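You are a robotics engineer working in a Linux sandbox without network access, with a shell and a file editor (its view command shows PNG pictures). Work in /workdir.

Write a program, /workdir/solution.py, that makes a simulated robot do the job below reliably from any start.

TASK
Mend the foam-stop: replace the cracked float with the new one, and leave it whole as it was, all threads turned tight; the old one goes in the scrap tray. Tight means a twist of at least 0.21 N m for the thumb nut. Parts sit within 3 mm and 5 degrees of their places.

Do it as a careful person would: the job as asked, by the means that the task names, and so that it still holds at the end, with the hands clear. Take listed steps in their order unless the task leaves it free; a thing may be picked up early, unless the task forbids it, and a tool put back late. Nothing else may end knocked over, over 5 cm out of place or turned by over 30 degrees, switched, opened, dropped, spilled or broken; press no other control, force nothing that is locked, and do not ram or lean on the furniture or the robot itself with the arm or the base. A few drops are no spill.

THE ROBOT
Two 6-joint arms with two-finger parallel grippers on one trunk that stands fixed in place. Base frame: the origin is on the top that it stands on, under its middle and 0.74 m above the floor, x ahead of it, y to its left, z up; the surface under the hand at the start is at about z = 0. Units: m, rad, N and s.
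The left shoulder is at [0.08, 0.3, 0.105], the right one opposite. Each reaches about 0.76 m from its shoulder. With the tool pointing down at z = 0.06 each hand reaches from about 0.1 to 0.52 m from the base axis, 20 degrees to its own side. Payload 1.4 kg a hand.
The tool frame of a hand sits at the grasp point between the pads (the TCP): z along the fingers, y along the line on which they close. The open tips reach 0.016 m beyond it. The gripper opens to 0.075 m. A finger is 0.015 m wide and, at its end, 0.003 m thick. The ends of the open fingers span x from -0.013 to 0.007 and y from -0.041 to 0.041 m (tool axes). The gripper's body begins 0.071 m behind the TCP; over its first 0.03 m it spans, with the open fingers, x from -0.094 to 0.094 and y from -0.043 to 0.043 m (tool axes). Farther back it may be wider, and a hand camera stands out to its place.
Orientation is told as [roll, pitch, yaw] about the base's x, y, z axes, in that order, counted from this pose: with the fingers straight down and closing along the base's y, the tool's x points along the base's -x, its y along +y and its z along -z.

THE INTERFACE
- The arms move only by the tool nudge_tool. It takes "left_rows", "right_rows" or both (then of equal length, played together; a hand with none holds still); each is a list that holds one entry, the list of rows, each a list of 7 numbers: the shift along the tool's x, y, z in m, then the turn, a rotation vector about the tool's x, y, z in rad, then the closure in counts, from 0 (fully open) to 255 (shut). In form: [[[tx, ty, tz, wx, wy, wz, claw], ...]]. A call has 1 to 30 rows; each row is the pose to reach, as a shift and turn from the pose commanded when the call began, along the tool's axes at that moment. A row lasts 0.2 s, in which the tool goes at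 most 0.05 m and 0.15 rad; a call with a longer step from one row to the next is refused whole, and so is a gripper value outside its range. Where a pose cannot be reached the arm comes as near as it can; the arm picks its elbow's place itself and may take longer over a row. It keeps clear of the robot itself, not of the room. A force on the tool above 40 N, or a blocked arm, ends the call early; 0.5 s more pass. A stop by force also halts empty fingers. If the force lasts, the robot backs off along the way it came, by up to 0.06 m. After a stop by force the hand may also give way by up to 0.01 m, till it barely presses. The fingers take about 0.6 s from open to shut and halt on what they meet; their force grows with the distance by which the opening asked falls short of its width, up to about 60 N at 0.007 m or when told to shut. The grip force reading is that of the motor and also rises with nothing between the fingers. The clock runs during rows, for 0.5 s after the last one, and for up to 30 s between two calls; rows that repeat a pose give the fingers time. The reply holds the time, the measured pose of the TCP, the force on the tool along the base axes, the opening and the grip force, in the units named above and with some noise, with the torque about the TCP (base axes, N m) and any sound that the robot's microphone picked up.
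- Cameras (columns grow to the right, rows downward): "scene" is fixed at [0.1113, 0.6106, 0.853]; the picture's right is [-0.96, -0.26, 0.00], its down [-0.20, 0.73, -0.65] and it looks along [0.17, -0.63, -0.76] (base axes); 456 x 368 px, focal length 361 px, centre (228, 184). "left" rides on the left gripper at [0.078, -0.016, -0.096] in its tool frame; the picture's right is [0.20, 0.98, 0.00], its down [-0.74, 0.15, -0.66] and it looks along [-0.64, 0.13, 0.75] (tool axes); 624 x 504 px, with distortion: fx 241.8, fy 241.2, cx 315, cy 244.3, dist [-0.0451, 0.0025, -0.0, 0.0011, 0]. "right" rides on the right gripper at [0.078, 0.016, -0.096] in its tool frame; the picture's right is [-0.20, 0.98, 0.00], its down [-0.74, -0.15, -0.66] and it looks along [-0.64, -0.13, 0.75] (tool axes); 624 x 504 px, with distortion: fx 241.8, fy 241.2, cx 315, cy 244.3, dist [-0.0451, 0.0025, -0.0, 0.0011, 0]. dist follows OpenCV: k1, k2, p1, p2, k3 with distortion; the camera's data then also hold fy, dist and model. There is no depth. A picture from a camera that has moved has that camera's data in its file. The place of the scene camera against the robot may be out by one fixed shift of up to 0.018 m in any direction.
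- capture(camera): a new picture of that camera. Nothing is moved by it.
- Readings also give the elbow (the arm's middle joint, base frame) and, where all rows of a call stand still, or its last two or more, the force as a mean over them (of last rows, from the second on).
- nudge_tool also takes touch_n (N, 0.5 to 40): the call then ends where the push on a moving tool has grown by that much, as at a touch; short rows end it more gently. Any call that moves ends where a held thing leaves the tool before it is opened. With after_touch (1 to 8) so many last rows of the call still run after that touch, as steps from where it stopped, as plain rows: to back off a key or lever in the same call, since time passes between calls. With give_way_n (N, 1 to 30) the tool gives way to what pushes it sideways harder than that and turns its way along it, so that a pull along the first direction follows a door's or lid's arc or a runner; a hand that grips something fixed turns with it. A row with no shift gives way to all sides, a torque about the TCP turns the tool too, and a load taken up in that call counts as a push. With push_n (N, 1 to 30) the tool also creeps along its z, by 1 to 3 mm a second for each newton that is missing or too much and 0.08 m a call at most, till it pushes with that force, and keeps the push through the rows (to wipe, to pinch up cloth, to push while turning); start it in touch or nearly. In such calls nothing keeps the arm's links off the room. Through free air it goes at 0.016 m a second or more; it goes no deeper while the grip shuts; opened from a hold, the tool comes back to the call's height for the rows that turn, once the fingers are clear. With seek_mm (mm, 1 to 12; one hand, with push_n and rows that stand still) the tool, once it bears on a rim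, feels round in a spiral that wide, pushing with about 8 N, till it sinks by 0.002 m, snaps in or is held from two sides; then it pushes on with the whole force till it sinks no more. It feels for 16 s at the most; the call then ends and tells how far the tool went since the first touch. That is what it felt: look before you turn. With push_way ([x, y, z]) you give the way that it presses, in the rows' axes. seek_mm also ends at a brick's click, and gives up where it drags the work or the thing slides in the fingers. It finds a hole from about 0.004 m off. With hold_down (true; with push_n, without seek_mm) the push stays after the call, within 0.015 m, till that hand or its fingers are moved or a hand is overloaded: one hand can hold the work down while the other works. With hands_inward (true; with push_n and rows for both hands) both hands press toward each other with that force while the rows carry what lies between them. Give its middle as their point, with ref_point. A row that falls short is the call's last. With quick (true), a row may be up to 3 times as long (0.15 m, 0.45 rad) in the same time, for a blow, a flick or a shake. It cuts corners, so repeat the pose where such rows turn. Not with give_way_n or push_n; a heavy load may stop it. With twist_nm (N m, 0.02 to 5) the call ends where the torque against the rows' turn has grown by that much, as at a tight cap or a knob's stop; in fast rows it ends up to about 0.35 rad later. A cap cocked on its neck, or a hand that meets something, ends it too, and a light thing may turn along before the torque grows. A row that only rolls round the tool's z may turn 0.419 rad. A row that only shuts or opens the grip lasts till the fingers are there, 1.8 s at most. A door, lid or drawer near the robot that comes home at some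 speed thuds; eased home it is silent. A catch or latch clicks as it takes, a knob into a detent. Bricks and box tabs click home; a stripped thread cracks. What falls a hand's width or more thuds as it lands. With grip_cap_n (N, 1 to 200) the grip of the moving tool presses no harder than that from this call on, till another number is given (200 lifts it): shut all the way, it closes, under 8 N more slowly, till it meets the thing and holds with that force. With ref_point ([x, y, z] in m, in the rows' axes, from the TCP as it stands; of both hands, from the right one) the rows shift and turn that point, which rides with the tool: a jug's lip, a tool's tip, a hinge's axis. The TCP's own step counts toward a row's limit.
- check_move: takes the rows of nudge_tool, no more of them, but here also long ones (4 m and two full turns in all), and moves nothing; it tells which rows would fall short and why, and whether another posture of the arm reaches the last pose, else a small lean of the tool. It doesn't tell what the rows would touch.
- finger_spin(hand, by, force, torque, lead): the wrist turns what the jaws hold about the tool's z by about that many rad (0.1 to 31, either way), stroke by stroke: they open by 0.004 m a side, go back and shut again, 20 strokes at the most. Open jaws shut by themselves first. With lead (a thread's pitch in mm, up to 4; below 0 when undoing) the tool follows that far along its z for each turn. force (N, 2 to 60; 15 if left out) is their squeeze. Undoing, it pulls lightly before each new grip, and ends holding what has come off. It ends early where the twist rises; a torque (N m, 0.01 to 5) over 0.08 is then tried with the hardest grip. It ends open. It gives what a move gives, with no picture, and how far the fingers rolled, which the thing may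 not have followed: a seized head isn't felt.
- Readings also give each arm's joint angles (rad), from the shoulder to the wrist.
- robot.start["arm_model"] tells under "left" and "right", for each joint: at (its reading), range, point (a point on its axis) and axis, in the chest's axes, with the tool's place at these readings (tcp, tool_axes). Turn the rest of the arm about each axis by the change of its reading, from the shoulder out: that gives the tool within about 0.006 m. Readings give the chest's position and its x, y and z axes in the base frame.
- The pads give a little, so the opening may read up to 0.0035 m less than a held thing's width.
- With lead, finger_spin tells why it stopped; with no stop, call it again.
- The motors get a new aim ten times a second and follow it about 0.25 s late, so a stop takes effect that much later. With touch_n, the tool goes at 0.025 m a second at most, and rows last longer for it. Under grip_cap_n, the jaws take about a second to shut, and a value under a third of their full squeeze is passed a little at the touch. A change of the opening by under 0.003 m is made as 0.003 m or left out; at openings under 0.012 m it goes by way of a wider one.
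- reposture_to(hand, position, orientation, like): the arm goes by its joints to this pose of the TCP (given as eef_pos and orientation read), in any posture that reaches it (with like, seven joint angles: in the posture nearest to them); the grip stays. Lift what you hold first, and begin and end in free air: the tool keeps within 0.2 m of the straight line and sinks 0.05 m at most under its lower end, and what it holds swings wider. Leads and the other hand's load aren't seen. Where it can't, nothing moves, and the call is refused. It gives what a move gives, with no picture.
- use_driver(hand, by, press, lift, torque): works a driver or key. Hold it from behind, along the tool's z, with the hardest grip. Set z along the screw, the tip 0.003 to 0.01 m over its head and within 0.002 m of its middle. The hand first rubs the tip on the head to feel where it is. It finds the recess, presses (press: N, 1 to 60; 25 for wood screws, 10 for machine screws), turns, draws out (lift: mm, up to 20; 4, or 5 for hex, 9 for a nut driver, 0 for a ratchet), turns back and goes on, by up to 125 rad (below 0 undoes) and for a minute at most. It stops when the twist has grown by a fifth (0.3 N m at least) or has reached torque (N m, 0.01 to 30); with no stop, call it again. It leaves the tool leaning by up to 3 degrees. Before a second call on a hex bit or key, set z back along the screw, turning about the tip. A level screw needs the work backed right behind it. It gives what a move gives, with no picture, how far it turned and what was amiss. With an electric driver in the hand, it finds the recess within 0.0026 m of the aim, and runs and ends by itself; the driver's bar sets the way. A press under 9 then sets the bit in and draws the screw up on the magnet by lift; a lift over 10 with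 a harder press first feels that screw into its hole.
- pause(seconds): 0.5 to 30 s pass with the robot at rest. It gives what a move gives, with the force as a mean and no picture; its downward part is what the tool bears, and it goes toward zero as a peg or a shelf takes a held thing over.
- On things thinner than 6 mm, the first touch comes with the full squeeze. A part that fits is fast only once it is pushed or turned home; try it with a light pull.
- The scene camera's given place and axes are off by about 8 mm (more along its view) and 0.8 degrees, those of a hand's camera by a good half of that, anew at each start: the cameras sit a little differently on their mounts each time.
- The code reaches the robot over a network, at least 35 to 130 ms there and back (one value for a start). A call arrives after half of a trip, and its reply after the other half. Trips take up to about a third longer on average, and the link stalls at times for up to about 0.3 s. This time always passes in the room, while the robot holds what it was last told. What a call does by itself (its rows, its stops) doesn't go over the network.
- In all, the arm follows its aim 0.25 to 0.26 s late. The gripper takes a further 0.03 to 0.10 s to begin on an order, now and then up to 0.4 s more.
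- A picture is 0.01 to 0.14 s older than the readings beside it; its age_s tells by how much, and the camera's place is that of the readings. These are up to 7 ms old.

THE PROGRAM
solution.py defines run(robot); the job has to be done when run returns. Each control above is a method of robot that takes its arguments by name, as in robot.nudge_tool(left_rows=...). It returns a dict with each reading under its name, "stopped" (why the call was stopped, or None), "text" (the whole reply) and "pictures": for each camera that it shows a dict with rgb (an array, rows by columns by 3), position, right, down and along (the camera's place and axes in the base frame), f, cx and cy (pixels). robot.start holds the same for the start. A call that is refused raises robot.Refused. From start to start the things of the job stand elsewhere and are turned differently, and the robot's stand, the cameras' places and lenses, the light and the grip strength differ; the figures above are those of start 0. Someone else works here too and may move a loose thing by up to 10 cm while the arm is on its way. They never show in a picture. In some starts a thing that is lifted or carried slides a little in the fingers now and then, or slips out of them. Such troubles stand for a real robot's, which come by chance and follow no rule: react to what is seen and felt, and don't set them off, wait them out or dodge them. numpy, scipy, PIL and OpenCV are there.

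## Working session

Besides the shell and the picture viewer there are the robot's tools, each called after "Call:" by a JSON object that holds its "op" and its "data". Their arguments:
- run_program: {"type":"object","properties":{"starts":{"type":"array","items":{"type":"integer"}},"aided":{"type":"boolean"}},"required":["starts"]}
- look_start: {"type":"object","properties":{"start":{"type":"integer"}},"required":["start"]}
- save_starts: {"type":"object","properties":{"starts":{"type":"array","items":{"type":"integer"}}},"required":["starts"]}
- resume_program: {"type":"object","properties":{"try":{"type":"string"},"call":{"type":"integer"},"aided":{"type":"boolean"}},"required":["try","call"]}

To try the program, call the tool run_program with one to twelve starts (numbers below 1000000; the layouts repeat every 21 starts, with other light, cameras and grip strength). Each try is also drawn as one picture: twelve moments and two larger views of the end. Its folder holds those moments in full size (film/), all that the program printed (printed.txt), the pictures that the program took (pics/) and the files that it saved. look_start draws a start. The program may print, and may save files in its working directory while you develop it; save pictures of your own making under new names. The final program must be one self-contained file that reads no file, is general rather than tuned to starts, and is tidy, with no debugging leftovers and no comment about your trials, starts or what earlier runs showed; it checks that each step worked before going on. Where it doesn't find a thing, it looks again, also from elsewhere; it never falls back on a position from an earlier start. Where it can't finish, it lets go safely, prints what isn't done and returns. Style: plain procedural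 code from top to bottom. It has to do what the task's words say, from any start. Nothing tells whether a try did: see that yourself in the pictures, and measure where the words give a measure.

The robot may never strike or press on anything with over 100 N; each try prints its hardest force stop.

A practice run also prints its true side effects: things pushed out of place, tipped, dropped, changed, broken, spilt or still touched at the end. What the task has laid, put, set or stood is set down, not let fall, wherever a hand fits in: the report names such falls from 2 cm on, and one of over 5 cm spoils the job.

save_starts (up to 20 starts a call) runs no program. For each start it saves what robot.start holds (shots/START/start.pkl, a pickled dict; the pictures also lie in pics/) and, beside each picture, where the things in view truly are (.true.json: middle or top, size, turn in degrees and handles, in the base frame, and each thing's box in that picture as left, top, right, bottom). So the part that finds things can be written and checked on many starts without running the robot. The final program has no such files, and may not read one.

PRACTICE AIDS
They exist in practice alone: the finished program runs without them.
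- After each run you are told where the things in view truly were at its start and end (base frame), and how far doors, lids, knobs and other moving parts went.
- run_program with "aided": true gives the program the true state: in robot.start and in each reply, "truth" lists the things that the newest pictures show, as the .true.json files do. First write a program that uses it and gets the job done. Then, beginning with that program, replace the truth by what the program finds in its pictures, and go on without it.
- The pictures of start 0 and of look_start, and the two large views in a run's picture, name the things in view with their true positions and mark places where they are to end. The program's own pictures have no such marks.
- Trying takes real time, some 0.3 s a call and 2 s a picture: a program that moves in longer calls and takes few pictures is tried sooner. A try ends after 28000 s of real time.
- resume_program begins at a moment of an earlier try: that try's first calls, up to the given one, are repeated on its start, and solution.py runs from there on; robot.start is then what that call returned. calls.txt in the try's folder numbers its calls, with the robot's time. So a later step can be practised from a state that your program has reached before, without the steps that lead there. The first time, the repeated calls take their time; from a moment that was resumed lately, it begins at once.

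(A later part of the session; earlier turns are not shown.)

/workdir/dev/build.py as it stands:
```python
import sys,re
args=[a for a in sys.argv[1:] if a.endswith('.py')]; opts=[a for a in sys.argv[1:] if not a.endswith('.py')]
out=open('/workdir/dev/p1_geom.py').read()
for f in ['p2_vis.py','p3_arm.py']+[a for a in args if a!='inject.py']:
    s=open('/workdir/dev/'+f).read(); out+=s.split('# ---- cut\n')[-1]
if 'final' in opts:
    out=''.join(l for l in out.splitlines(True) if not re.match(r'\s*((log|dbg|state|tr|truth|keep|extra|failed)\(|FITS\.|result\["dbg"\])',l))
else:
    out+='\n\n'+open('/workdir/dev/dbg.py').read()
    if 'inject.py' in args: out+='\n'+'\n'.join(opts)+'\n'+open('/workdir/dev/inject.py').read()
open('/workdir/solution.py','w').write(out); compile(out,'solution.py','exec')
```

```bash
cd /workdir/dev; python3 build.py p4_parts.py p5_job.py; cat show.sh; cat slips.py | head -40; sed -n 1,200p dbg.py
```

```text
#!/bin/bash
# show.sh RUN START [pattern]
grep -E "${3:-GRIP|PUT|SHORT|LOST|sighted|TWIST|NOT|MOVED|INJECT|Error|GiveUp|in tray|in hand}" /workdir/runs/$1_start$2/log.txt | cut -c1-${W:-150}
import glob,re,sys
for d in sorted(glob.glob('/workdir/runs/0*_start*')):
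    try: L=open(d+'/log.txt').read().splitlines()
    except: continue
    d=d.split('/')[-1]
    if int(d[:3])<int(sys.argv[1]): continue
    for i,l in enumerate(L):
        m=re.match(r't=(\d+) LOST (.*) (left|right) (\[.*?\])',l)
        if m and not any('INJECT DROP' in x for x in L[max(0,i-2):i]):
            name={'cover':'chamber cover','chamber':'clear chamber','old float':'cracked float'}.get(m[2],m[2])
            t=next((x for x in L[i:] if 'TRUE '+name in x),'')
            print(d,m[1],m[2],m[4],'->',t.strip()[5+len(name):])
import pickle
np.set_printoptions(precision=2, suppress=True, linewidth=200)
DBG = {"n": 0}


def log(*a):
    with open("log.txt", "a") as f:
        print(*a, file=f)


def dbg(view, fits, name):
    DBG["n"] += 1
    fits = fits if isinstance(fits, list) else [fits]
    im = cv2.resize(view["pic"]["rgb"], None, fx=2, fy=2, interpolation=cv2.INTER_CUBIC)
    for r in fits:
        if "dbg" in r:
            for u, g in zip(*r["dbg"][:2]):
                cv2.circle(im, tuple(int(round(v)) for v in u * 2 + 0.5), 1, (0, 255, 0) if g else (255, 0, 255), -1)
    cv2.imwrite("d%03d_%s.jpg" % (DBG["n"], name.replace(" ", "_")), im[..., ::-1])
    log("  fit", DBG["n"], name, [(round(float(r["share"]), 2), r["count"]) for r in fits if r])


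def truth(job, *names):
    for t in job.reply.get("truth", []):
        if t["name"] in names and "centre" in t:
            log("     TRUE", t["name"], t["centre"], "yaw", t["yaw"], "tilt", t["tilt"])


def state(job, hand, note=""):
    T = tool(job, hand)
    r = job.reply
    log("t=%.0f" % r["t"], note, hand, T[:3, 3] * 1000, "tilt %.1f" % (np.arccos(-T[2, 2]) / DEG), "y_z %.1f" % (T[2, 1] / DEG), "open", r[hand + "_opening"],
        "grip", r[hand + "_grasp_force"], "F", r[hand + "_force"], "M", r[hand + "_moment"], r["stopped"])


def extra(job):
    std = ("t:", "left_", "right_", "chest", "left joints", "right joints")
    log("     TEXT", [l for l in job.reply["text"].split("\n") if not l.startswith(std)])


def keep(job, name):
    pickle.dump({k: v for k, v in vars(job).items() if k not in ("robot", "reply", "views")}, open(name + ".pkl", "wb"))
    log("KEPT", name, "t", job.reply["t"])


def restore(robot, path):
    job = SimpleNamespace(**pickle.load(open(path, "rb")))
    job.robot, job.views = robot, []
    job.reply = robot.pause(seconds=0.5)
    return job


def tr(job, part):
    truth(job, {"cover": "chamber cover", "chamber": "clear chamber", "old float": "cracked float"}.get(part.name, part.name))
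FITS = []


def failed(job):
    import traceback
    log(traceback.format_exc())
    extra(job)
    keep(job, "failed")
    for c in ("scene", "right", "left"):
        r = job.robot.capture(camera=c)
        log(c, [(t["name"], t["centre"], t["tilt"]) for t in r.get("truth", []) if "centre" in t])


plain_look, WATCH = look, {}
def look(job, hand):
    view = plain_look(job, hand)
    for t in job.reply.get("truth", []):
        if "centre" in t and t["name"].split()[0] in ("leaflet", "cup", "scrap"):
            if np.abs(np.array(WATCH.setdefault(t["name"], t["centre"])) - t["centre"]).max() > 0.0025:
                log("t=%.0f MOVED" % job.reply["t"], t["name"], WATCH[t["name"]], t["centre"])
                WATCH[t["name"]] = t["centre"]
    return view


def revive(robot, path):
    old = restore(robot, path)
    parts = new_parts()
    for p, q in zip(parts, old.parts):
        p.pose, p.mounted = q.pose, q.mounted
    old.parts = parts
    for k, v in dict(gripped=0.0, fell=None, unseen=None, failed=[], undone=0.0).items():
        if not hasattr(old, k):
            setattr(old, k, v)
    return old
```

Call:
{"op": "run_program", "data": {"starts": [1003,36,37,40,41,42,43,44,45,46,47,48], "aided": true}}

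```text
start 1003: the program ran to its end; ended at 505 s after 312 calls; force stops 0; side effects: none; picture: runs/046_start1003/film.png
truly, at the start (base frame, m): new float middle [0.189, -0.253, 0.02], turned -115.0 degrees; clear chamber middle [0.245, -0.152, 0.087], turned -90.0 degrees; chamber cover middle [0.245, -0.152, 0.136], turned -90.0 degrees; thumb nut middle [0.245, -0.152, 0.158], turned -90.0 degrees; cracked float middle [0.245, -0.152, 0.07], turned -90.0 degrees; scrap tray top [0.423, 0.302, 0.004], turned -96.0 degrees; scrap tray middle [0.423, 0.302, 0.015], turned -96.0 degrees; leaflet middle [0.426, -0.248, 0.133], turned -93.0 degrees; cup of pale blue paint middle [0.105, 0.128, 0.045], turned -78.0 degrees
truly, at the end (base frame, m): new float middle [0.245, -0.153, 0.07], turned -67.0 degrees; clear chamber middle [0.245, -0.152, 0.087], turned -77.0 degrees; chamber cover middle [0.245, -0.152, 0.136], turned 145.0 degrees; thumb nut middle [0.245, -0.152, 0.158], turned -73.0 degrees; cracked float middle [0.431, 0.303, 0.024], turned -21.0 degrees; scrap tray top [0.423, 0.302, 0.004], turned -96.0 degrees; scrap tray middle [0.423, 0.302, 0.015], turned -96.0 degrees; leaflet middle [0.426, -0.248, 0.133], turned -93.0 degrees; cup of pale blue paint middle [0.105, 0.128, 0.045], turned -78.0 degrees
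The thumb nut took 6.1 turns and a twist of 0.40 N m.
The new float is in, the thumb nut is tight and the old float is in the scrap tray.

start 36: the program ran to its end; ended at 554 s after 330 calls; force stops 0; side effects: none; picture: runs/046_start36/film.png
truly, at the start (base frame, m): new float middle [0.331, -0.439, 0.02], turned 148.0 degrees; clear chamber middle [0.295, -0.152, 0.087], turned -90.0 degrees; chamber cover middle [0.295, -0.152, 0.136], turned -90.0 degrees; thumb nut middle [0.295, -0.152, 0.158], turned -90.0 degrees; cracked float middle [0.295, -0.152, 0.07], turned -90.0 degrees; scrap tray top [0.461, 0.326, 0.004], turned -86.0 degrees; scrap tray middle [0.461, 0.326, 0.015], turned -86.0 degrees; leaflet middle [0.544, -0.193, 0.133], turned -77.0 degrees; cup of pale blue paint middle [0.155, 0.128, 0.045], turned -78.0 degrees
truly, at the end (base frame, m): new float middle [0.295, -0.152, 0.07], turned -154.0 degrees; clear chamber middle [0.295, -0.152, 0.087], turned -99.0 degrees; cracked float middle [0.465, 0.329, 0.024], turned -16.0 degrees; scrap tray top [0.461, 0.326, 0.004], turned -86.0 degrees; scrap tray middle [0.461, 0.326, 0.015], turned -86.0 degrees; cup of pale blue paint middle [0.155, 0.128, 0.045], turned -78.0 degrees; leaflet middle [0.544, -0.193, 0.133], turned -77.0 degrees
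The thumb nut has left the fingers.
The thumb nut took 6.1 turns and a twist of 0.49 N m.
The new float is in, the thumb nut is tight and the old float is in the scrap tray.

start 37: the program ran to its end; ended at 542 s after 331 calls; force stops 0; side effects: none; picture: runs/046_start37/film.png
truly, at the start (base frame, m): new float middle [0.189, -0.253, 0.02], turned -115.0 degrees; clear chamber middle [0.245, -0.152, 0.087], turned -90.0 degrees; chamber cover middle [0.245, -0.152, 0.136], turned -90.0 degrees; thumb nut middle [0.245, -0.152, 0.158], turned -90.0 degrees; cracked float middle [0.245, -0.152, 0.07], turned -90.0 degrees; scrap tray top [0.423, 0.302, 0.004], turned -96.0 degrees; scrap tray middle [0.423, 0.302, 0.015], turned -96.0 degrees; leaflet middle [0.426, -0.248, 0.133], turned -93.0 degrees; cup of pale blue paint middle [0.105, 0.128, 0.045], turned -78.0 degrees
truly, at the end (base frame, m): new float middle [0.244, -0.153, 0.07], turned -66.0 degrees; clear chamber middle [0.245, -0.152, 0.087], turned -30.0 degrees; chamber cover middle [0.244, -0.152, 0.136], turned 26.0 degrees; thumb nut middle [0.245, -0.152, 0.158], turned -82.0 degrees; cracked float middle [0.425, 0.304, 0.024], turned 0.0 degrees; scrap tray top [0.423, 0.302, 0.004], turned -96.0 degrees; scrap tray middle [0.423, 0.302, 0.015], turned -96.0 degrees; leaflet middle [0.426, -0.248, 0.133], turned -93.0 degrees; cup of pale blue paint middle [0.105, 0.128, 0.045], turned -78.0 degrees
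The old float has left the fingers.
The thumb nut took 6.1 turns and a twist of 0.42 N m.
The new float is in, the thumb nut is tight and the old float is in the scrap tray.

start 40: the program ran to its end; ended at 493 s after 299 calls; force stops 0; side effects: none; picture: runs/046_start40/film.png
truly, at the start (base frame, m): new float middle [0.379, -0.423, 0.02], turned 113.0 degrees; clear chamber middle [0.295, -0.152, 0.087], turned -90.0 degrees; chamber cover middle [0.295, -0.152, 0.136], turned -90.0 degrees; thumb nut middle [0.295, -0.152, 0.158], turned -90.0 degrees; cracked float middle [0.295, -0.152, 0.07], turned -90.0 degrees; scrap tray top [0.489, 0.312, 0.004], turned -51.0 degrees; scrap tray middle [0.489, 0.312, 0.015], turned -51.0 degrees; cup of pale blue paint middle [0.155, 0.128, 0.045], turned -78.0 degrees; leaflet middle [0.539, -0.023, 0.133], turned -79.0 degrees
truly, at the end (base frame, m): clear chamber middle [0.295, -0.153, 0.087], turned -87.0 degrees; chamber cover middle [0.295, -0.153, 0.136], turned -9.0 degrees; thumb nut middle [0.295, -0.152, 0.158], turned -71.0 degrees; cracked float middle [0.49, 0.313, 0.024], turned -18.0 degrees; scrap tray top [0.489, 0.312, 0.004], turned -51.0 degrees; scrap tray middle [0.489, 0.312, 0.015], turned -51.0 degrees; cup of pale blue paint middle [0.155, 0.128, 0.045], turned -78.0 degrees; leaflet middle [0.539, -0.023, 0.133], turned -79.0 degrees
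The thumb nut took 6.1 turns and a twist of 0.42 N m.
The new float is in, the thumb nut is tight and the old float is in the scrap tray.

start 41: the program ran to its end; ended at 735 s after 466 calls; force stops 0; side effects: none; picture: runs/046_start41/film.png
truly, at the start (base frame, m): new float middle [0.354, -0.321, 0.02], turned -164.0 degrees; clear chamber middle [0.295, -0.152, 0.087], turned -90.0 degrees; chamber cover middle [0.295, -0.152, 0.136], turned -90.0 degrees; thumb nut middle [0.295, -0.152, 0.158], turned -90.0 degrees; cracked float middle [0.295, -0.152, 0.07], turned -90.0 degrees; scrap tray top [0.459, 0.33, 0.004], turned -79.0 degrees; scrap tray middle [0.459, 0.33, 0.015], turned -79.0 degrees; leaflet middle [0.54, -0.049, 0.133], turned -90.0 degrees; cup of pale blue paint middle [0.155, 0.128, 0.045], turned -78.0 degrees
truly, at the end (base frame, m): new float middle [0.294, -0.152, 0.07], turned -128.0 degrees; clear chamber middle [0.295, -0.153, 0.087], turned -97.0 degrees; chamber cover middle [0.295, -0.152, 0.136], turned -125.0 degrees; thumb nut middle [0.295, -0.152, 0.158], turned -145.0 degrees; cracked float middle [0.461, 0.329, 0.024], turned -23.0 degrees; scrap tray top [0.459, 0.33, 0.004], turned -79.0 degrees; scrap tray middle [0.459, 0.33, 0.015], turned -79.0 degrees; cup of pale blue paint middle [0.155, 0.128, 0.045], turned -78.0 degrees; leaflet middle [0.54, -0.049, 0.133], turned -90.0 degrees
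The cover has left the fingers.
The cover has left the fingers.
The thumb nut has left the fingers.
The thumb nut has left the fingers.
The thumb nut took 6.0 turns and a twist of 0.43 N m.
The new float is in, the thumb nut is tight and the old float is in the scrap tray.

start 42: the program ran to its end; ended at 499 s after 303 calls; force stops 0; side effects: none; picture: runs/046_start42/film.png
truly, at the start (base frame, m): new float middle [0.405, -0.279, 0.02], turned 111.0 degrees; clear chamber middle [0.295, -0.152, 0.087], turned -90.0 degrees; chamber cover middle [0.295, -0.152, 0.136], turned -90.0 degrees; thumb nut middle [0.295, -0.152, 0.158], turned -90.0 degrees; cracked float middle [0.295, -0.152, 0.07], turned -90.0 degrees; scrap tray top [0.457, 0.327, 0.004], turned -115.0 degrees; scrap tray middle [0.457, 0.327, 0.015], turned -115.0 degrees; cup of pale blue paint middle [0.155, 0.128, 0.045], turned -78.0 degrees; leaflet middle [0.575, -0.016, 0.133], turned -103.0 degrees
truly, at the end (base frame, m): new float middle [0.294, -0.153, 0.07], turned 155.0 degrees; clear chamber middle [0.296, -0.152, 0.087], turned -90.0 degrees; chamber cover middle [0.295, -0.152, 0.136], turned -90.0 degrees; thumb nut middle [0.295, -0.152, 0.158], turned -72.0 degrees; cracked float middle [0.461, 0.332, 0.024], turned -23.0 degrees; scrap tray top [0.457, 0.327, 0.004], turned -115.0 degrees; scrap tray middle [0.457, 0.327, 0.015], turned -115.0 degrees; cup of pale blue paint middle [0.155, 0.128, 0.045], turned -78.0 degrees; leaflet middle [0.575, -0.016, 0.133], turned -103.0 degrees
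The thumb nut took 6.1 turns and a twist of 0.38 N m.
The new float is in, the thumb nut is tight and the old float is in the scrap tray.

start 43: the program ran to its end; ended at 571 s after 368 calls; force stops 0; side effects: none; picture: runs/046_start43/film.png
truly, at the start (base frame, m): new float middle [0.24, -0.324, 0.02], turned 42.0 degrees; clear chamber middle [0.295, -0.102, 0.087], turned -90.0 degrees; chamber cover middle [0.295, -0.102, 0.136], turned -90.0 degrees; thumb nut middle [0.295, -0.102, 0.158], turned -90.0 degrees; cracked float middle [0.295, -0.102, 0.07], turned -90.0 degrees; scrap tray top [0.379, 0.266, 0.004], turned -105.0 degrees; scrap tray middle [0.379, 0.266, 0.015], turned -105.0 degrees; leaflet middle [0.533, -0.103, 0.133], turned -88.0 degrees; cup of pale blue paint middle [0.155, 0.178, 0.045], turned -78.0 degrees
truly, at the end (base frame, m): new float middle [0.294, -0.102, 0.07], turned 122.0 degrees; clear chamber middle [0.295, -0.102, 0.087], turned -118.0 degrees; chamber cover middle [0.295, -0.103, 0.136], turned 118.0 degrees; thumb nut middle [0.295, -0.102, 0.158], turned -94.0 degrees; cracked float middle [0.381, 0.265, 0.02], turned -95.0 degrees; scrap tray top [0.379, 0.266, 0.004], turned -105.0 degrees; scrap tray middle [0.379, 0.266, 0.015], turned -105.0 degrees; cup of pale blue paint middle [0.155, 0.178, 0.045], turned -78.0 degrees; leaflet middle [0.533, -0.103, 0.133], turned -88.0 degrees
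The thumb nut has left the fingers.
The old float has left the fingers.
The thumb nut took 6.1 turns and a twist of 0.40 N m.
The new float is in, the thumb nut is tight and the old float is in the scrap tray.

start 44: the program ran to its end; ended at 536 s after 322 calls; force stops 0; side effects: none; picture: runs/046_start44/film.png
truly, at the start (base frame, m): new float middle [0.363, -0.302, 0.02], turned 174.0 degrees; clear chamber middle [0.295, -0.152, 0.087], turned -90.0 degrees; chamber cover middle [0.295, -0.152, 0.136], turned -90.0 degrees; thumb nut middle [0.295, -0.152, 0.158], turned -90.0 degrees; cracked float middle [0.295, -0.152, 0.07], turned -90.0 degrees; scrap tray top [0.365, 0.315, 0.004], turned -61.0 degrees; scrap tray middle [0.365, 0.315, 0.015], turned -61.0 degrees; leaflet middle [0.534, -0.163, 0.133], turned -83.0 degrees; cup of pale blue paint middle [0.155, 0.128, 0.045], turned -78.0 degrees
truly, at the end (base frame, m): cracked float middle [0.367, 0.315, 0.024], turned -24.0 degrees; scrap tray top [0.365, 0.315, 0.004], turned -61.0 degrees; scrap tray middle [0.365, 0.315, 0.015], turned -61.0 degrees; cup of pale blue paint middle [0.155, 0.128, 0.045], turned -78.0 degrees; leaflet middle [0.534, -0.163, 0.133], turned -83.0 degrees
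The thumb nut took 5.8 turns and a twist of 0.38 N m.
The new float is in, the thumb nut is tight and the old float is in the scrap tray.

start 45: the program ran to its end; ended at 484 s after 309 calls; force stops 0; side effects: none; picture: runs/046_start45/film.png
truly, at the start (base frame, m): new float middle [0.208, -0.21, 0.02], turned 101.0 degrees; clear chamber middle [0.295, -0.152, 0.087], turned -90.0 degrees; chamber cover middle [0.295, -0.152, 0.136], turned -90.0 degrees; thumb nut middle [0.295, -0.152, 0.158], turned -90.0 degrees; cracked float middle [0.295, -0.152, 0.07], turned -90.0 degrees; scrap tray top [0.437, 0.336, 0.004], turned -76.0 degrees; scrap tray middle [0.437, 0.336, 0.015], turned -76.0 degrees; leaflet middle [0.546, -0.156, 0.133], turned -78.0 degrees; cup of pale blue paint middle [0.155, 0.128, 0.045], turned -78.0 degrees
truly, at the end (base frame, m): new float middle [0.294, -0.152, 0.07], turned 132.0 degrees; clear chamber middle [0.296, -0.152, 0.087], turned -90.0 degrees; chamber cover middle [0.296, -0.152, 0.136], turned -88.0 degrees; thumb nut middle [0.295, -0.152, 0.158], turned -80.0 degrees; cracked float middle [0.44, 0.337, 0.024], turned -21.0 degrees; scrap tray top [0.437, 0.336, 0.004], turned -76.0 degrees; scrap tray middle [0.437, 0.336, 0.015], turned -76.0 degrees; cup of pale blue paint middle [0.155, 0.128, 0.045], turned -78.0 degrees; leaflet middle [0.546, -0.156, 0.133], turned -78.0 degrees
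The thumb nut took 6.1 turns and a twist of 0.43 N m.
The new float is in, the thumb nut is tight and the old float is in the scrap tray.

start 46: the program ran to its end; ended at 497 s after 297 calls; force stops 0; side effects: none; picture: runs/046_start46/film.png
truly, at the start (base frame, m): new float middle [0.3, -0.364, 0.02], turned 73.0 degrees; clear chamber middle [0.295, -0.152, 0.087], turned -90.0 degrees; chamber cover middle [0.295, -0.152, 0.136], turned -90.0 degrees; thumb nut middle [0.295, -0.152, 0.158], turned -90.0 degrees; cracked float middle [0.295, -0.152, 0.07], turned -90.0 degrees; scrap tray top [0.354, 0.353, 0.004], turned -92.0 degrees; scrap tray middle [0.354, 0.353, 0.015], turned -92.0 degrees; leaflet middle [0.489, -0.011, 0.133], turned -84.0 degrees; cup of pale blue paint middle [0.155, 0.128, 0.045], turned -78.0 degrees
truly, at the end (base frame, m): new float middle [0.295, -0.152, 0.07], turned 121.0 degrees; clear chamber middle [0.296, -0.151, 0.087], turned -90.0 degrees; chamber cover middle [0.295, -0.151, 0.136], turned -84.0 degrees; thumb nut middle [0.295, -0.152, 0.158], turned -71.0 degrees; cracked float middle [0.357, 0.356, 0.024], turned -17.0 degrees; scrap tray top [0.354, 0.353, 0.004], turned -92.0 degrees; scrap tray middle [0.354, 0.353, 0.015], turned -92.0 degrees; leaflet middle [0.489, -0.011, 0.133], turned -84.0 degrees
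The thumb nut took 6.0 turns and a twist of 0.37 N m.
The new float is in, the thumb nut is tight and the old float is in the scrap tray.

start 47: the program ran to its end; ended at 502 s after 309 calls; force stops 0; side effects: none; picture: runs/046_start47/film.png
truly, at the start (base frame, m): new float middle [0.282, -0.24, 0.02], turned 80.0 degrees; clear chamber middle [0.295, -0.102, 0.087], turned -90.0 degrees; chamber cover middle [0.295, -0.102, 0.136], turned -90.0 degrees; thumb nut middle [0.295, -0.102, 0.158], turned -90.0 degrees; cracked float middle [0.295, -0.102, 0.07], turned -90.0 degrees; scrap tray top [0.431, 0.332, 0.004], turned -93.0 degrees; scrap tray middle [0.431, 0.332, 0.015], turned -93.0 degrees; leaflet middle [0.573, -0.162, 0.133], turned -82.0 degrees; cup of pale blue paint middle [0.155, 0.178, 0.045], turned -78.0 degrees
truly, at the end (base frame, m): cracked float middle [0.434, 0.334, 0.024], turned -37.0 degrees; scrap tray top [0.431, 0.332, 0.004], turned -93.0 degrees; scrap tray middle [0.431, 0.332, 0.015], turned -93.0 degrees; cup of pale blue paint middle [0.155, 0.178, 0.045], turned -78.0 degrees; leaflet middle [0.573, -0.162, 0.133], turned -82.0 degrees
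The thumb nut took 6.1 turns and a twist of 0.37 N m.
The new float is in, the thumb nut is tight and the old float is in the scrap tray.

start 48: the program ran to its end; ended at 485 s after 304 calls; force stops 0; side effects: none; picture: runs/046_start48/film.png
truly, at the start (base frame, m): new float middle [0.31, -0.034, 0.02], turned -97.0 degrees; clear chamber middle [0.295, -0.152, 0.087], turned -90.0 degrees; chamber cover middle [0.295, -0.152, 0.136], turned -90.0 degrees; thumb nut middle [0.295, -0.152, 0.158], turned -90.0 degrees; cracked float middle [0.295, -0.152, 0.07], turned -90.0 degrees; scrap tray top [0.425, 0.316, 0.004], turned -57.0 degrees; scrap tray middle [0.425, 0.316, 0.015], turned -57.0 degrees; leaflet middle [0.558, -0.14, 0.133], turned -100.0 degrees; cup of pale blue paint middle [0.155, 0.128, 0.045], turned -78.0 degrees
truly, at the end (base frame, m): new float middle [0.295, -0.151, 0.07], turned -97.0 degrees; clear chamber middle [0.295, -0.153, 0.087], turned -88.0 degrees; chamber cover middle [0.295, -0.153, 0.136], turned -70.0 degrees; thumb nut middle [0.295, -0.152, 0.158], turned -80.0 degrees; cracked float middle [0.429, 0.319, 0.024], turned -24.0 degrees; scrap tray top [0.425, 0.316, 0.004], turned -57.0 degrees; scrap tray middle [0.425, 0.316, 0.015], turned -57.0 degrees; cup of pale blue paint middle [0.155, 0.128, 0.045], turned -78.0 degrees; leaflet middle [0.558, -0.14, 0.133], turned -100.0 degrees
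The thumb nut took 6.1 turns and a twist of 0.45 N m.
The new float is in, the thumb nut is tight and the old float is in the scrap tray.
```

```bash
cd /workdir/dev; for s in 36 40 44 47; do echo "== $s"; grep -A1 "seated " ../runs/046_start$s/log.txt | grep -E "TRUE|  seated" | cut -c1-120; done; echo; W=150 ./show.sh 046 43; python3 slips.py 46
```

```text
== 36
     seated new float [-0.54 -0.57 -0.47]
     TRUE new float [0.295, -0.152, 0.07] yaw -154.0 tilt 0
     seated chamber [0.34 0.06 1.75]
     TRUE clear chamber [0.296, -0.152, 0.087] yaw -116.0 tilt 0
     seated cover [ 0.24  0.03 -0.13]
     TRUE chamber cover [0.295, -0.152, 0.137] yaw -91.0 tilt 0
     seated thumb nut [-0.1  -0.15 -0.37]
     TRUE thumb nut [0.295, -0.152, 0.158] yaw 2.0 tilt 0
== 40
     seated new float [-0.48 -0.75  0.16]
     TRUE new float [0.295, -0.152, 0.07] yaw 167.0 tilt 0
     seated chamber [ 0.44 -0.31  1.25]
     TRUE clear chamber [0.296, -0.153, 0.087] yaw -90.0 tilt 0
     seated cover [ 0.24 -0.11  0.06]
     TRUE chamber cover [0.296, -0.152, 0.137] yaw -90.0 tilt 0
     seated thumb nut [-0.29  0.25  0.12]
     TRUE thumb nut [0.295, -0.152, 0.158] yaw -71.0 tilt 0
== 44
     seated new float [-0.67 -0.4  -1.04]
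     TRUE new float [0.295, -0.152, 0.07] yaw -154.0 tilt 0
     seated chamber [ 0.46 -0.13  1.92]
     TRUE clear chamber [0.296, -0.152, 0.087] yaw -90.0 tilt 0
     seated cover [ 0.49 -0.06 -0.41]
     TRUE chamber cover [0.295, -0.152, 0.137] yaw -90.0 tilt 0
     seated thumb nut [ 0.11  0.09 -0.76]
     TRUE thumb nut [0.295, -0.152, 0.158] yaw -142.0 tilt 0
== 47
     seated new float [-0.46 -0.55  0.69]
     TRUE new float [0.296, -0.102, 0.07] yaw 106.0 tilt 0
     seated chamber [ 0.47 -0.14  1.83]
     TRUE clear chamber [0.296, -0.102, 0.087] yaw -90.0 tilt 0
     seated cover [ 0.18 -0.16  0.2 ]
     TRUE chamber cover [0.295, -0.102, 0.137] yaw -93.0 tilt 0
     seated thumb nut [-0.21  0.12 -0.47]
     TRUE thumb nut [0.295, -0.102, 0.158] yaw -77.0 tilt 0

  sighted new float [ 237.04 -321.8     0.  ] [0. 0.] 0.35
  sighted new float [ 233.53 -326.28    0.  ] [0. 0.] 0.30
t=151 PUT thumb nut [ 187.99 -497.09    0.  ] z [-0. -0. -1.]
t=155 LOST thumb nut right [ 337.43 -182.    133.13] tilt 2.9 y_z -2.8 open 0.0114 grip 0.1 F [-0.8, 0.3, -1.0] M [0.01, 0.03, -0.03] stopped in row 1
  sighted thumb nut [ 332.89 -185.39    0.  ] [0. 0.] 0.32
  sighted thumb nut [ 332.2  -185.63    0.  ] [0. 0.] 0.33
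t=181 PUT cover [ 257.09 -427.99    0.  ] z [ 0.22 -0.14 -0.97]
  sighted cover [ 254.97 -429.35    0.  ] [0. 0.] 0.17
t=211 PUT chamber [ 334.62 -314.39    0.  ] z [ 0.41 -0.02 -0.91]
  sighted chamber [ 333.78 -313.28    0.  ] [0. 0.] 0.21
t=247 LOST old float left [376.67 145.39 162.25] tilt 44.6 y_z -0.0 open 0.0125 grip 0.1 F [-0.6, -0.4, -1.0] M [-0.06, -0.02, 0.03] stopped in row 16
  in tray 0 1377.4600810440024
  sighted old float [360.99   2.31   0.  ] [-21.81  90.  ] 0.37
  sighted old float [364.54  -0.05   0.  ] [-21.72  90.  ] 0.34
  in tray 0 1368.8171472379472
  sighted old float [364.81  -0.46   0.  ] [-21.75  90.  ] 0.34
  sighted old float [365.78   0.49   0.  ] [-21.42  90.  ] 0.34
t=267 GRIP left old float cost 6.4 z [ 0.16 -0.06 -0.98] at [360.32   2.63  21.42] after None
  sighted old float [366.29  -1.35   0.  ] [157.83  90.  ] 0.17
  in tray 1600 1387.0779533992754
t=295 GRIP right new float cost 0.7 z [ 0.39 -0.31 -0.87] at [ 231.57 -324.72   35.33] after None
  sighted new float [ 233.39 -322.17    0.  ] [0. 0.] 0.17
     in hand [ 0.14  0.61  0.83 -0.23 -0.17 -0.  ] 0.74 61
t=326 GRIP right chamber cost 0.1 z [ 0.42 -0.02 -0.91] at [ 331.67 -313.17   79.53] after None
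  sighted chamber [ 333.92 -314.97    0.  ] [0. 0.] 0.21
     in hand [ 1.68 -0.43 -1.7  -0.19 -0.38 -0.  ] 0.7 42
t=354 GRIP right cover cost 0.1 z [ 0.22 -0.14 -0.97] at [ 253.89 -428.64   21.33] after None
  sighted cover [ 255.17 -428.8     0.  ] [0. 0.] 0.17
     in hand [ 1.03  0.29 -0.28 -0.26 -0.07  0.  ] 0.72 73
t=383 GRIP right thumb nut cost 3.5 z [ 0.09  0.12 -0.99] at [ 331.72 -186.25   20.44] after None
  sighted thumb nut [ 332.2  -182.86    0.  ] [0. 0.] 0.18
     in hand [ 2.4   0.19 -0.85 -0.02 -0.13 -0.  ] 0.58 30
     in hand [ 2.09  0.21 -0.94 -0.01 -0.13  0.  ] 0.53 28
     in hand [ 1.48  0.53 -0.17 -0.13  0.1  -0.  ] 0.42 21
     in hand [ 0.81 -0.94  0.69  0.3  -0.01 -0.  ] 0.42 24
     in hand [ 1.93  0.14 -0.79 -0.01 -0.15 -0.  ] 0.58 29
     in hand [ 2.08  0.19 -1.25 -0.02 -0.08 -0.  ] 0.58 30
TWIST 0.399622432722603 turns 6.138424553750202
046_start36 359 thumb nut [ 280.82 -417.15   56.63] ->  [0.294, -0.49, 0.01] yaw -137.0 tilt 180
046_start37 246 old float [200.93   0.69 207.6 ] ->  [0.166, -0.014, 0.02] yaw -73.0 tilt 0
046_start41 398 cover [ 265.03 -416.82   61.18] ->  [0.258, -0.404, 0.012] yaw -159.0 tilt 0
046_start41 419 cover [ 311.62 -261.04  103.95] ->  [0.312, -0.29, 0.012] yaw -136.0 tilt 0
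046_start41 511 thumb nut [ 297.22 -385.25   58.6 ] ->  [0.315, -0.359, 0.01] yaw 31.0 tilt 180
046_start41 575 thumb nut [ 188.8  -514.04   60.13] ->  [0.219, -0.499, 0.01] yaw 175.0 tilt 0
046_start43 155 thumb nut [ 337.43 -182.    133.13] ->  [0.333, -0.183, 0.012] yaw -34.0 tilt 18
046_start43 247 old float [376.67 145.39 162.25] ->  [0.365, -0.003, 0.017] yaw -111.0 tilt 90
```

View /workdir/runs/046_start44/film.png

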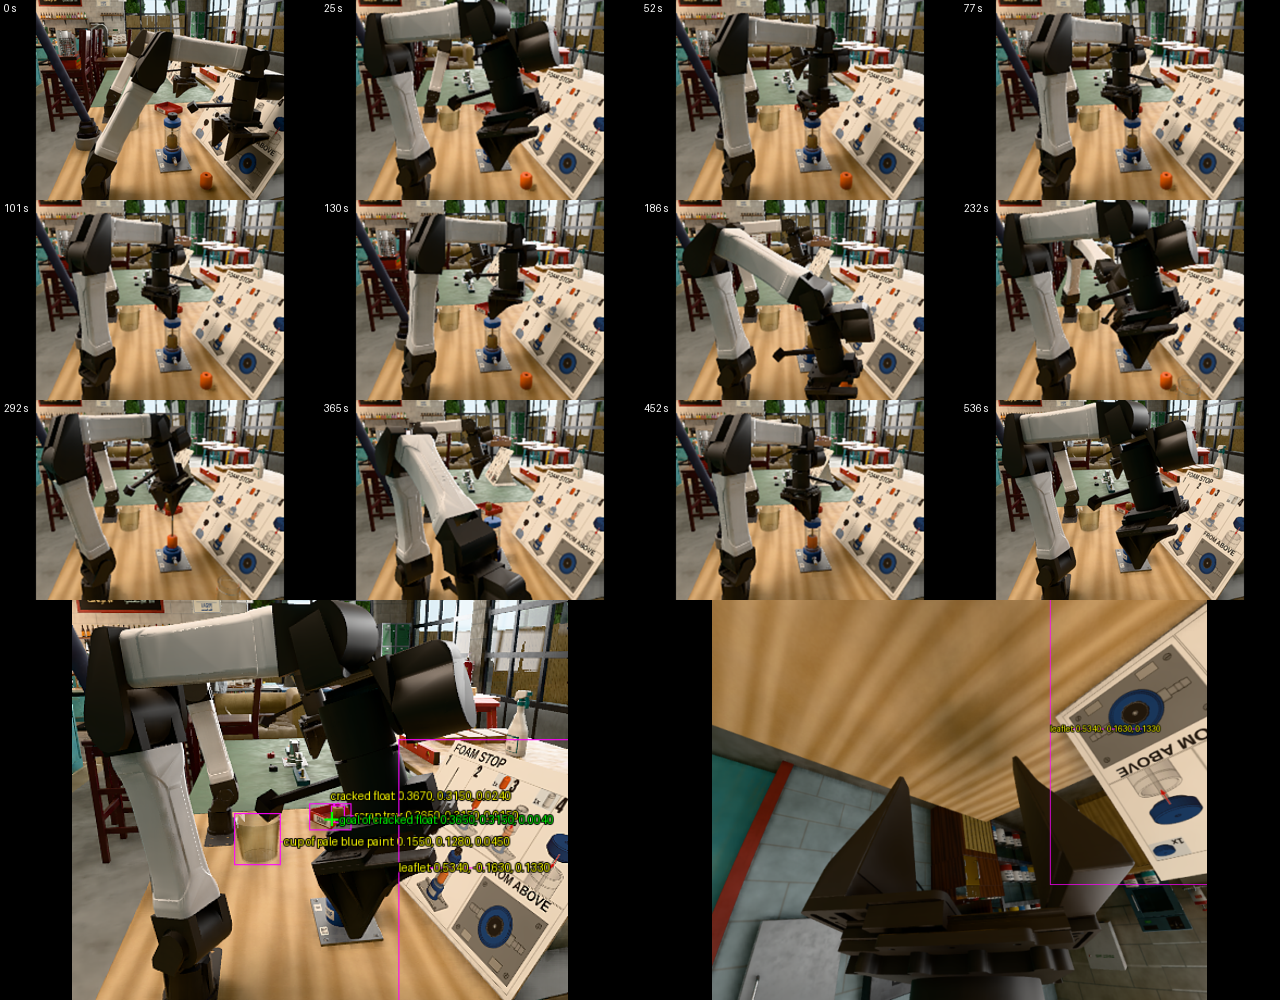

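Call:
{"op": "run_program", "data": {"starts": [49,50,51,52,53,54,55,56,57,58,59,60], "aided": true}}

```text
start 49: the program ran to its end; ended at 577 s after 340 calls; force stops 0; side effects: none; picture: runs/047_start49/film.png
truly, at the start (base frame, m): new float middle [0.163, -0.421, 0.02], turned -44.0 degrees; clear chamber middle [0.295, -0.152, 0.087], turned -90.0 degrees; chamber cover middle [0.295, -0.152, 0.136], turned -90.0 degrees; thumb nut middle [0.295, -0.152, 0.158], turned -90.0 degrees; scrap tray top [0.427, 0.248, 0.004], turned -110.0 degrees; scrap tray middle [0.427, 0.248, 0.015], turned -110.0 degrees; leaflet middle [0.561, -0.25, 0.133], turned -74.0 degrees; cup of pale blue paint middle [0.155, 0.128, 0.045], turned -78.0 degrees
truly, at the end (base frame, m): clear chamber middle [0.295, -0.151, 0.087], turned -89.0 degrees; chamber cover middle [0.295, -0.151, 0.136], turned -71.0 degrees; thumb nut middle [0.295, -0.152, 0.158], turned -80.0 degrees; cracked float middle [0.43, 0.25, 0.024], turned -35.0 degrees; scrap tray top [0.427, 0.248, 0.004], turned -110.0 degrees; scrap tray middle [0.427, 0.248, 0.015], turned -110.0 degrees; cup of pale blue paint middle [0.155, 0.128, 0.045], turned -78.0 degrees; leaflet middle [0.561, -0.25, 0.133], turned -74.0 degrees
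The thumb nut took 6.1 turns and a twist of 0.42 N m.
The new float is in, the thumb nut is tight and the old float is in the scrap tray.

start 50: the program ran to its end; ended at 586 s after 348 calls; force stops 0; side effects: none; picture: runs/047_start50/film.png
truly, at the start (base frame, m): new float middle [0.234, -0.341, 0.02], turned -135.0 degrees; clear chamber middle [0.295, -0.152, 0.087], turned -90.0 degrees; chamber cover middle [0.295, -0.152, 0.136], turned -90.0 degrees; thumb nut middle [0.295, -0.152, 0.158], turned -90.0 degrees; cracked float middle [0.295, -0.152, 0.07], turned -90.0 degrees; scrap tray top [0.417, 0.241, 0.004], turned -61.0 degrees; scrap tray middle [0.417, 0.241, 0.015], turned -61.0 degrees; leaflet middle [0.498, -0.121, 0.133], turned -75.0 degrees; cup of pale blue paint middle [0.155, 0.128, 0.045], turned -78.0 degrees
truly, at the end (base frame, m): new float middle [0.295, -0.153, 0.07], turned -57.0 degrees; clear chamber middle [0.295, -0.152, 0.087], turned -77.0 degrees; chamber cover middle [0.295, -0.152, 0.136], turned -90.0 degrees; thumb nut middle [0.295, -0.152, 0.158], turned -85.0 degrees; cracked float middle [0.416, 0.244, 0.024], turned -28.0 degrees; scrap tray top [0.417, 0.241, 0.004], turned -61.0 degrees; scrap tray middle [0.417, 0.241, 0.015], turned -61.0 degrees; cup of pale blue paint middle [0.155, 0.128, 0.045], turned -78.0 degrees; leaflet middle [0.498, -0.121, 0.133], turned -75.0 degrees
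The thumb nut took 6.1 turns and a twist of 0.39 N m.
The new float is in, the thumb nut is tight and the old float is in the scrap tray.

start 51: the program ran to its end; ended at 475 s after 303 calls; force stops 0; side effects: none; picture: runs/047_start51/film.png
truly, at the start (base frame, m): new float middle [0.219, -0.28, 0.02], turned -73.0 degrees; clear chamber middle [0.295, -0.152, 0.087], turned -90.0 degrees; chamber cover middle [0.295, -0.152, 0.136], turned -90.0 degrees; thumb nut middle [0.295, -0.152, 0.158], turned -90.0 degrees; cracked float middle [0.295, -0.152, 0.07], turned -90.0 degrees; scrap tray top [0.338, 0.245, 0.004], turned -70.0 degrees; scrap tray middle [0.338, 0.245, 0.015], turned -70.0 degrees; cup of pale blue paint middle [0.155, 0.128, 0.045], turned -78.0 degrees; leaflet middle [0.564, -0.004, 0.133], turned -90.0 degrees
truly, at the end (base frame, m): new float middle [0.296, -0.152, 0.07], turned -19.0 degrees; clear chamber middle [0.295, -0.151, 0.087], turned -88.0 degrees; chamber cover middle [0.294, -0.152, 0.136], turned -71.0 degrees; thumb nut middle [0.295, -0.152, 0.158], turned -80.0 degrees; cracked float middle [0.345, 0.244, 0.024], turned -39.0 degrees; scrap tray top [0.338, 0.245, 0.004], turned -70.0 degrees; scrap tray middle [0.338, 0.245, 0.015], turned -70.0 degrees; cup of pale blue paint middle [0.155, 0.128, 0.045], turned -78.0 degrees; leaflet middle [0.564, -0.004, 0.133], turned -90.0 degrees
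The thumb nut took 6.1 turns and a twist of 0.34 N m.
The new float is in, the thumb nut is tight and the old float is in the scrap tray.

start 52: the program ran to its end; ended at 486 s after 292 calls; force stops 0; side effects: none; picture: runs/047_start52/film.png
truly, at the start (base frame, m): new float middle [0.307, -0.311, 0.02], turned 169.0 degrees; clear chamber middle [0.245, -0.152, 0.087], turned -90.0 degrees; chamber cover middle [0.245, -0.152, 0.136], turned -90.0 degrees; thumb nut middle [0.245, -0.152, 0.158], turned -90.0 degrees; cracked float middle [0.245, -0.152, 0.07], turned -90.0 degrees; scrap tray top [0.36, 0.306, 0.004], turned -54.0 degrees; scrap tray middle [0.36, 0.306, 0.015], turned -54.0 degrees; leaflet middle [0.53, -0.052, 0.133], turned -94.0 degrees; cup of pale blue paint middle [0.105, 0.128, 0.045], turned -78.0 degrees
truly, at the end (base frame, m): new float middle [0.244, -0.153, 0.07], turned -149.0 degrees; clear chamber middle [0.246, -0.152, 0.087], turned -95.0 degrees; chamber cover middle [0.246, -0.152, 0.136], turned -165.0 degrees; thumb nut middle [0.245, -0.152, 0.158], turned -79.0 degrees; cracked float middle [0.359, 0.307, 0.024], turned -22.0 degrees; scrap tray top [0.36, 0.306, 0.004], turned -54.0 degrees; scrap tray middle [0.36, 0.306, 0.015], turned -54.0 degrees; cup of pale blue paint middle [0.105, 0.128, 0.045], turned -78.0 degrees; leaflet middle [0.53, -0.052, 0.133], turned -94.0 degrees
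The thumb nut took 6.1 turns and a twist of 0.36 N m.
The new float is in, the thumb nut is tight and the old float is in the scrap tray.

start 53: the program ran to its end; ended at 652 s after 441 calls; force stops 0; side effects: none; picture: runs/047_start53/film.png
truly, at the start (base frame, m): new float middle [0.259, -0.266, 0.02], turned 111.0 degrees; clear chamber middle [0.295, -0.152, 0.087], turned -90.0 degrees; chamber cover middle [0.295, -0.152, 0.136], turned -90.0 degrees; thumb nut middle [0.295, -0.152, 0.158], turned -90.0 degrees; cracked float middle [0.295, -0.152, 0.07], turned -90.0 degrees; scrap tray top [0.385, 0.231, 0.004], turned -109.0 degrees; scrap tray middle [0.385, 0.231, 0.015], turned -109.0 degrees; cup of pale blue paint middle [0.155, 0.128, 0.045], turned -78.0 degrees; leaflet middle [0.614, -0.012, 0.133], turned -92.0 degrees
truly, at the end (base frame, m): new float middle [0.294, -0.153, 0.07], turned 149.0 degrees; clear chamber middle [0.294, -0.152, 0.087], turned -109.0 degrees; chamber cover middle [0.295, -0.152, 0.136], turned 91.0 degrees; thumb nut middle [0.295, -0.152, 0.158], turned -62.0 degrees; cracked float middle [0.388, 0.23, 0.024], turned -40.0 degrees; scrap tray top [0.385, 0.231, 0.004], turned -109.0 degrees; scrap tray middle [0.385, 0.231, 0.015], turned -109.0 degrees; cup of pale blue paint middle [0.155, 0.128, 0.045], turned -78.0 degrees
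The thumb nut took 5.6 turns and a twist of 0.38 N m.
The new float is in, the thumb nut is tight and the old float is in the scrap tray.

start 54: the program ran to its end; ended at 474 s after 299 calls; force stops 0; side effects: none; picture: runs/047_start54/film.png
truly, at the start (base frame, m): new float middle [0.183, -0.192, 0.02], turned 146.0 degrees; clear chamber middle [0.295, -0.152, 0.087], turned -90.0 degrees; chamber cover middle [0.295, -0.152, 0.136], turned -90.0 degrees; thumb nut middle [0.295, -0.152, 0.158], turned -90.0 degrees; cracked float middle [0.295, -0.152, 0.07], turned -90.0 degrees; scrap tray top [0.366, 0.28, 0.004], turned -82.0 degrees; scrap tray middle [0.366, 0.28, 0.015], turned -82.0 degrees; leaflet middle [0.54, -0.194, 0.133], turned -94.0 degrees; cup of pale blue paint middle [0.155, 0.128, 0.045], turned -78.0 degrees
truly, at the end (base frame, m): new float middle [0.295, -0.152, 0.07], turned 165.0 degrees; clear chamber middle [0.296, -0.152, 0.087], turned -91.0 degrees; chamber cover middle [0.295, -0.152, 0.136], turned -90.0 degrees; thumb nut middle [0.295, -0.152, 0.158], turned -79.0 degrees; cracked float middle [0.37, 0.282, 0.024], turned -33.0 degrees; scrap tray top [0.366, 0.28, 0.004], turned -82.0 degrees; scrap tray middle [0.366, 0.28, 0.015], turned -82.0 degrees; cup of pale blue paint middle [0.155, 0.128, 0.045], turned -78.0 degrees; leaflet middle [0.54, -0.194, 0.133], turned -94.0 degrees
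The thumb nut took 6.1 turns and a twist of 0.46 N m.
The new float is in, the thumb nut is tight and the old float is in the scrap tray.

start 55: the program ran to its end; ended at 484 s after 479 calls; force stops 0; side effects: none; picture: runs/047_start55/film.png
truly, at the start (base frame, m): new float middle [0.19, -0.186, 0.02], turned 128.0 degrees; clear chamber middle [0.295, -0.152, 0.087], turned -90.0 degrees; chamber cover middle [0.295, -0.152, 0.136], turned -90.0 degrees; thumb nut middle [0.295, -0.152, 0.158], turned -90.0 degrees; cracked float middle [0.295, -0.152, 0.07], turned -90.0 degrees; scrap tray top [0.353, 0.297, 0.004], turned -88.0 degrees; scrap tray middle [0.353, 0.297, 0.015], turned -88.0 degrees; leaflet middle [0.486, -0.24, 0.133], turned -101.0 degrees; cup of pale blue paint middle [0.155, 0.128, 0.045], turned -78.0 degrees
truly, at the end (base frame, m): new float middle [-0.048, -0.188, 0.017], turned 123.0 degrees; clear chamber middle [0.334, -0.498, 0.045], turned -159.0 degrees; chamber cover middle [0.257, -0.428, 0.012], turned -160.0 degrees; thumb nut middle [0.291, -0.275, 0.01], turned -1.0 degrees; cracked float middle [0.359, 0.297, 0.024], turned -28.0 degrees; scrap tray middle [0.353, 0.297, 0.015], turned -88.0 degrees; cup of pale blue paint middle [0.155, 0.128, 0.045], turned -78.0 degrees; leaflet middle [0.486, -0.24, 0.133], turned -101.0 degrees
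The thumb nut has left the fingers.
The new float has left the fingers.
Stopped: there is no free place for the new float.
Not done: refit the new float, refit the chamber, refit the cover, fasten the thumb nut.

start 56: the program ran to its end; ended at 576 s after 358 calls; force stops 0; side effects: none; picture: runs/047_start56/film.png
truly, at the start (base frame, m): new float middle [0.35, -0.215, 0.02], turned -96.0 degrees; clear chamber middle [0.295, -0.102, 0.087], turned -90.0 degrees; chamber cover middle [0.295, -0.102, 0.136], turned -90.0 degrees; thumb nut middle [0.295, -0.102, 0.158], turned -90.0 degrees; cracked float middle [0.295, -0.102, 0.07], turned -90.0 degrees; scrap tray top [0.36, 0.342, 0.004], turned -60.0 degrees; scrap tray middle [0.36, 0.342, 0.015], turned -60.0 degrees; cup of pale blue paint middle [0.155, 0.178, 0.045], turned -78.0 degrees; leaflet middle [0.612, -0.028, 0.133], turned -90.0 degrees
truly, at the end (base frame, m): new float middle [0.296, -0.102, 0.07], turned -42.0 degrees; clear chamber middle [0.295, -0.101, 0.087], turned -90.0 degrees; chamber cover middle [0.295, -0.102, 0.136], turned -87.0 degrees; thumb nut middle [0.295, -0.102, 0.158], turned 67.0 degrees; cracked float middle [0.364, 0.344, 0.024], turned -22.0 degrees; scrap tray top [0.36, 0.342, 0.004], turned -60.0 degrees; scrap tray middle [0.36, 0.342, 0.015], turned -60.0 degrees; cup of pale blue paint middle [0.155, 0.178, 0.045], turned -78.0 degrees
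The thumb nut has left the fingers.
The thumb nut has left the fingers.
The thumb nut took 6.2 turns and a twist of 0.40 N m.
The new float is in, the thumb nut is tight and the old float is in the scrap tray.

start 57: the program ran to its end; ended at 501 s after 315 calls; force stops 0; side effects: none; picture: runs/047_start57/film.png
truly, at the start (base frame, m): new float middle [0.331, -0.439, 0.02], turned 148.0 degrees; clear chamber middle [0.295, -0.152, 0.087], turned -90.0 degrees; chamber cover middle [0.295, -0.152, 0.136], turned -90.0 degrees; thumb nut middle [0.295, -0.152, 0.158], turned -90.0 degrees; cracked float middle [0.295, -0.152, 0.07], turned -90.0 degrees; scrap tray top [0.461, 0.326, 0.004], turned -86.0 degrees; scrap tray middle [0.461, 0.326, 0.015], turned -86.0 degrees; leaflet middle [0.544, -0.193, 0.133], turned -77.0 degrees; cup of pale blue paint middle [0.155, 0.128, 0.045], turned -78.0 degrees
truly, at the end (base frame, m): new float middle [0.295, -0.153, 0.07], turned -153.0 degrees; clear chamber middle [0.296, -0.152, 0.087], turned -66.0 degrees; chamber cover middle [0.295, -0.152, 0.136], turned -75.0 degrees; thumb nut middle [0.295, -0.152, 0.158], turned -81.0 degrees; cracked float middle [0.463, 0.33, 0.024], turned -23.0 degrees; scrap tray top [0.461, 0.326, 0.004], turned -86.0 degrees; scrap tray middle [0.461, 0.326, 0.015], turned -86.0 degrees; cup of pale blue paint middle [0.155, 0.128, 0.045], turned -78.0 degrees; leaflet middle [0.544, -0.193, 0.133], turned -77.0 degrees
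The thumb nut took 5.8 turns and a twist of 0.37 N m.
The new float is in, the thumb nut is tight and the old float is in the scrap tray.

start 58: the program ran to its end; ended at 544 s after 321 calls; force stops 0; side effects: none; picture: runs/047_start58/film.png
truly, at the start (base frame, m): new float middle [0.189, -0.253, 0.02], turned -115.0 degrees; clear chamber middle [0.245, -0.152, 0.087], turned -90.0 degrees; chamber cover middle [0.245, -0.152, 0.136], turned -90.0 degrees; thumb nut middle [0.245, -0.152, 0.158], turned -90.0 degrees; cracked float middle [0.245, -0.152, 0.07], turned -90.0 degrees; scrap tray top [0.423, 0.302, 0.004], turned -96.0 degrees; scrap tray middle [0.423, 0.302, 0.015], turned -96.0 degrees; leaflet middle [0.426, -0.248, 0.133], turned -93.0 degrees; cup of pale blue paint middle [0.105, 0.128, 0.045], turned -78.0 degrees
truly, at the end (base frame, m): new float middle [0.246, -0.151, 0.07], turned -66.0 degrees; clear chamber middle [0.245, -0.152, 0.087], turned -79.0 degrees; chamber cover middle [0.245, -0.151, 0.136], turned 52.0 degrees; thumb nut middle [0.245, -0.152, 0.158], turned -78.0 degrees; cracked float middle [0.43, 0.306, 0.024], turned -21.0 degrees; scrap tray top [0.423, 0.302, 0.004], turned -96.0 degrees; scrap tray middle [0.423, 0.302, 0.015], turned -96.0 degrees; leaflet middle [0.426, -0.248, 0.133], turned -93.0 degrees; cup of pale blue paint middle [0.105, 0.128, 0.045], turned -78.0 degrees
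The thumb nut has left the fingers.
The thumb nut took 6.0 turns and a twist of 0.43 N m.
The new float is in, the thumb nut is tight and the old float is in the scrap tray.

start 59: the program ran to its end; ended at 494 s after 297 calls; force stops 0; side effects: none; picture: runs/047_start59/film.png
truly, at the start (base frame, m): new float middle [0.15, -0.16, 0.02], turned 55.0 degrees; clear chamber middle [0.245, -0.152, 0.087], turned -90.0 degrees; chamber cover middle [0.245, -0.152, 0.136], turned -90.0 degrees; thumb nut middle [0.245, -0.152, 0.158], turned -90.0 degrees; cracked float middle [0.245, -0.152, 0.07], turned -90.0 degrees; scrap tray top [0.394, 0.315, 0.004], turned -52.0 degrees; scrap tray middle [0.394, 0.315, 0.015], turned -52.0 degrees; leaflet middle [0.448, -0.109, 0.133], turned -89.0 degrees; cup of pale blue paint middle [0.105, 0.128, 0.045], turned -78.0 degrees
truly, at the end (base frame, m): new float middle [0.245, -0.152, 0.07], turned 66.0 degrees; clear chamber middle [0.245, -0.152, 0.087], turned -79.0 degrees; chamber cover middle [0.245, -0.151, 0.136], turned -50.0 degrees; thumb nut middle [0.245, -0.152, 0.158], turned -85.0 degrees; cracked float middle [0.392, 0.318, 0.024], turned -15.0 degrees; scrap tray top [0.394, 0.315, 0.004], turned -52.0 degrees; scrap tray middle [0.394, 0.315, 0.015], turned -52.0 degrees; cup of pale blue paint middle [0.105, 0.128, 0.045], turned -78.0 degrees; leaflet middle [0.448, -0.109, 0.133], turned -89.0 degrees
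The thumb nut took 6.1 turns and a twist of 0.36 N m.
The new float is in, the thumb nut is tight and the old float is in the scrap tray.

start 60: the program ran to its end; ended at 484 s after 309 calls; force stops 0; side effects: none; picture: runs/047_start60/film.png
truly, at the start (base frame, m): new float middle [0.283, -0.309, 0.02], turned 85.0 degrees; clear chamber middle [0.245, -0.152, 0.087], turned -90.0 degrees; chamber cover middle [0.245, -0.152, 0.136], turned -90.0 degrees; thumb nut middle [0.245, -0.152, 0.158], turned -90.0 degrees; cracked float middle [0.245, -0.152, 0.07], turned -90.0 degrees; scrap tray top [0.326, 0.231, 0.004], turned -70.0 degrees; scrap tray middle [0.326, 0.231, 0.015], turned -70.0 degrees; leaflet middle [0.542, -0.001, 0.133], turned -92.0 degrees; cup of pale blue paint middle [0.105, 0.128, 0.045], turned -78.0 degrees
truly, at the end (base frame, m): new float middle [0.246, -0.152, 0.07], turned 122.0 degrees; clear chamber middle [0.244, -0.152, 0.087], turned -66.0 degrees; chamber cover middle [0.245, -0.153, 0.136], turned -98.0 degrees; thumb nut middle [0.245, -0.152, 0.158], turned -83.0 degrees; cracked float middle [0.329, 0.233, 0.024], turned -34.0 degrees; scrap tray top [0.326, 0.231, 0.004], turned -70.0 degrees; scrap tray middle [0.326, 0.231, 0.015], turned -70.0 degrees; cup of pale blue paint middle [0.105, 0.128, 0.045], turned -78.0 degrees; leaflet middle [0.542, -0.001, 0.133], turned -92.0 degrees
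The thumb nut took 6.3 turns and a twist of 0.36 N m.
The new float is in, the thumb nut is tight and the old float is in the scrap tray.
```

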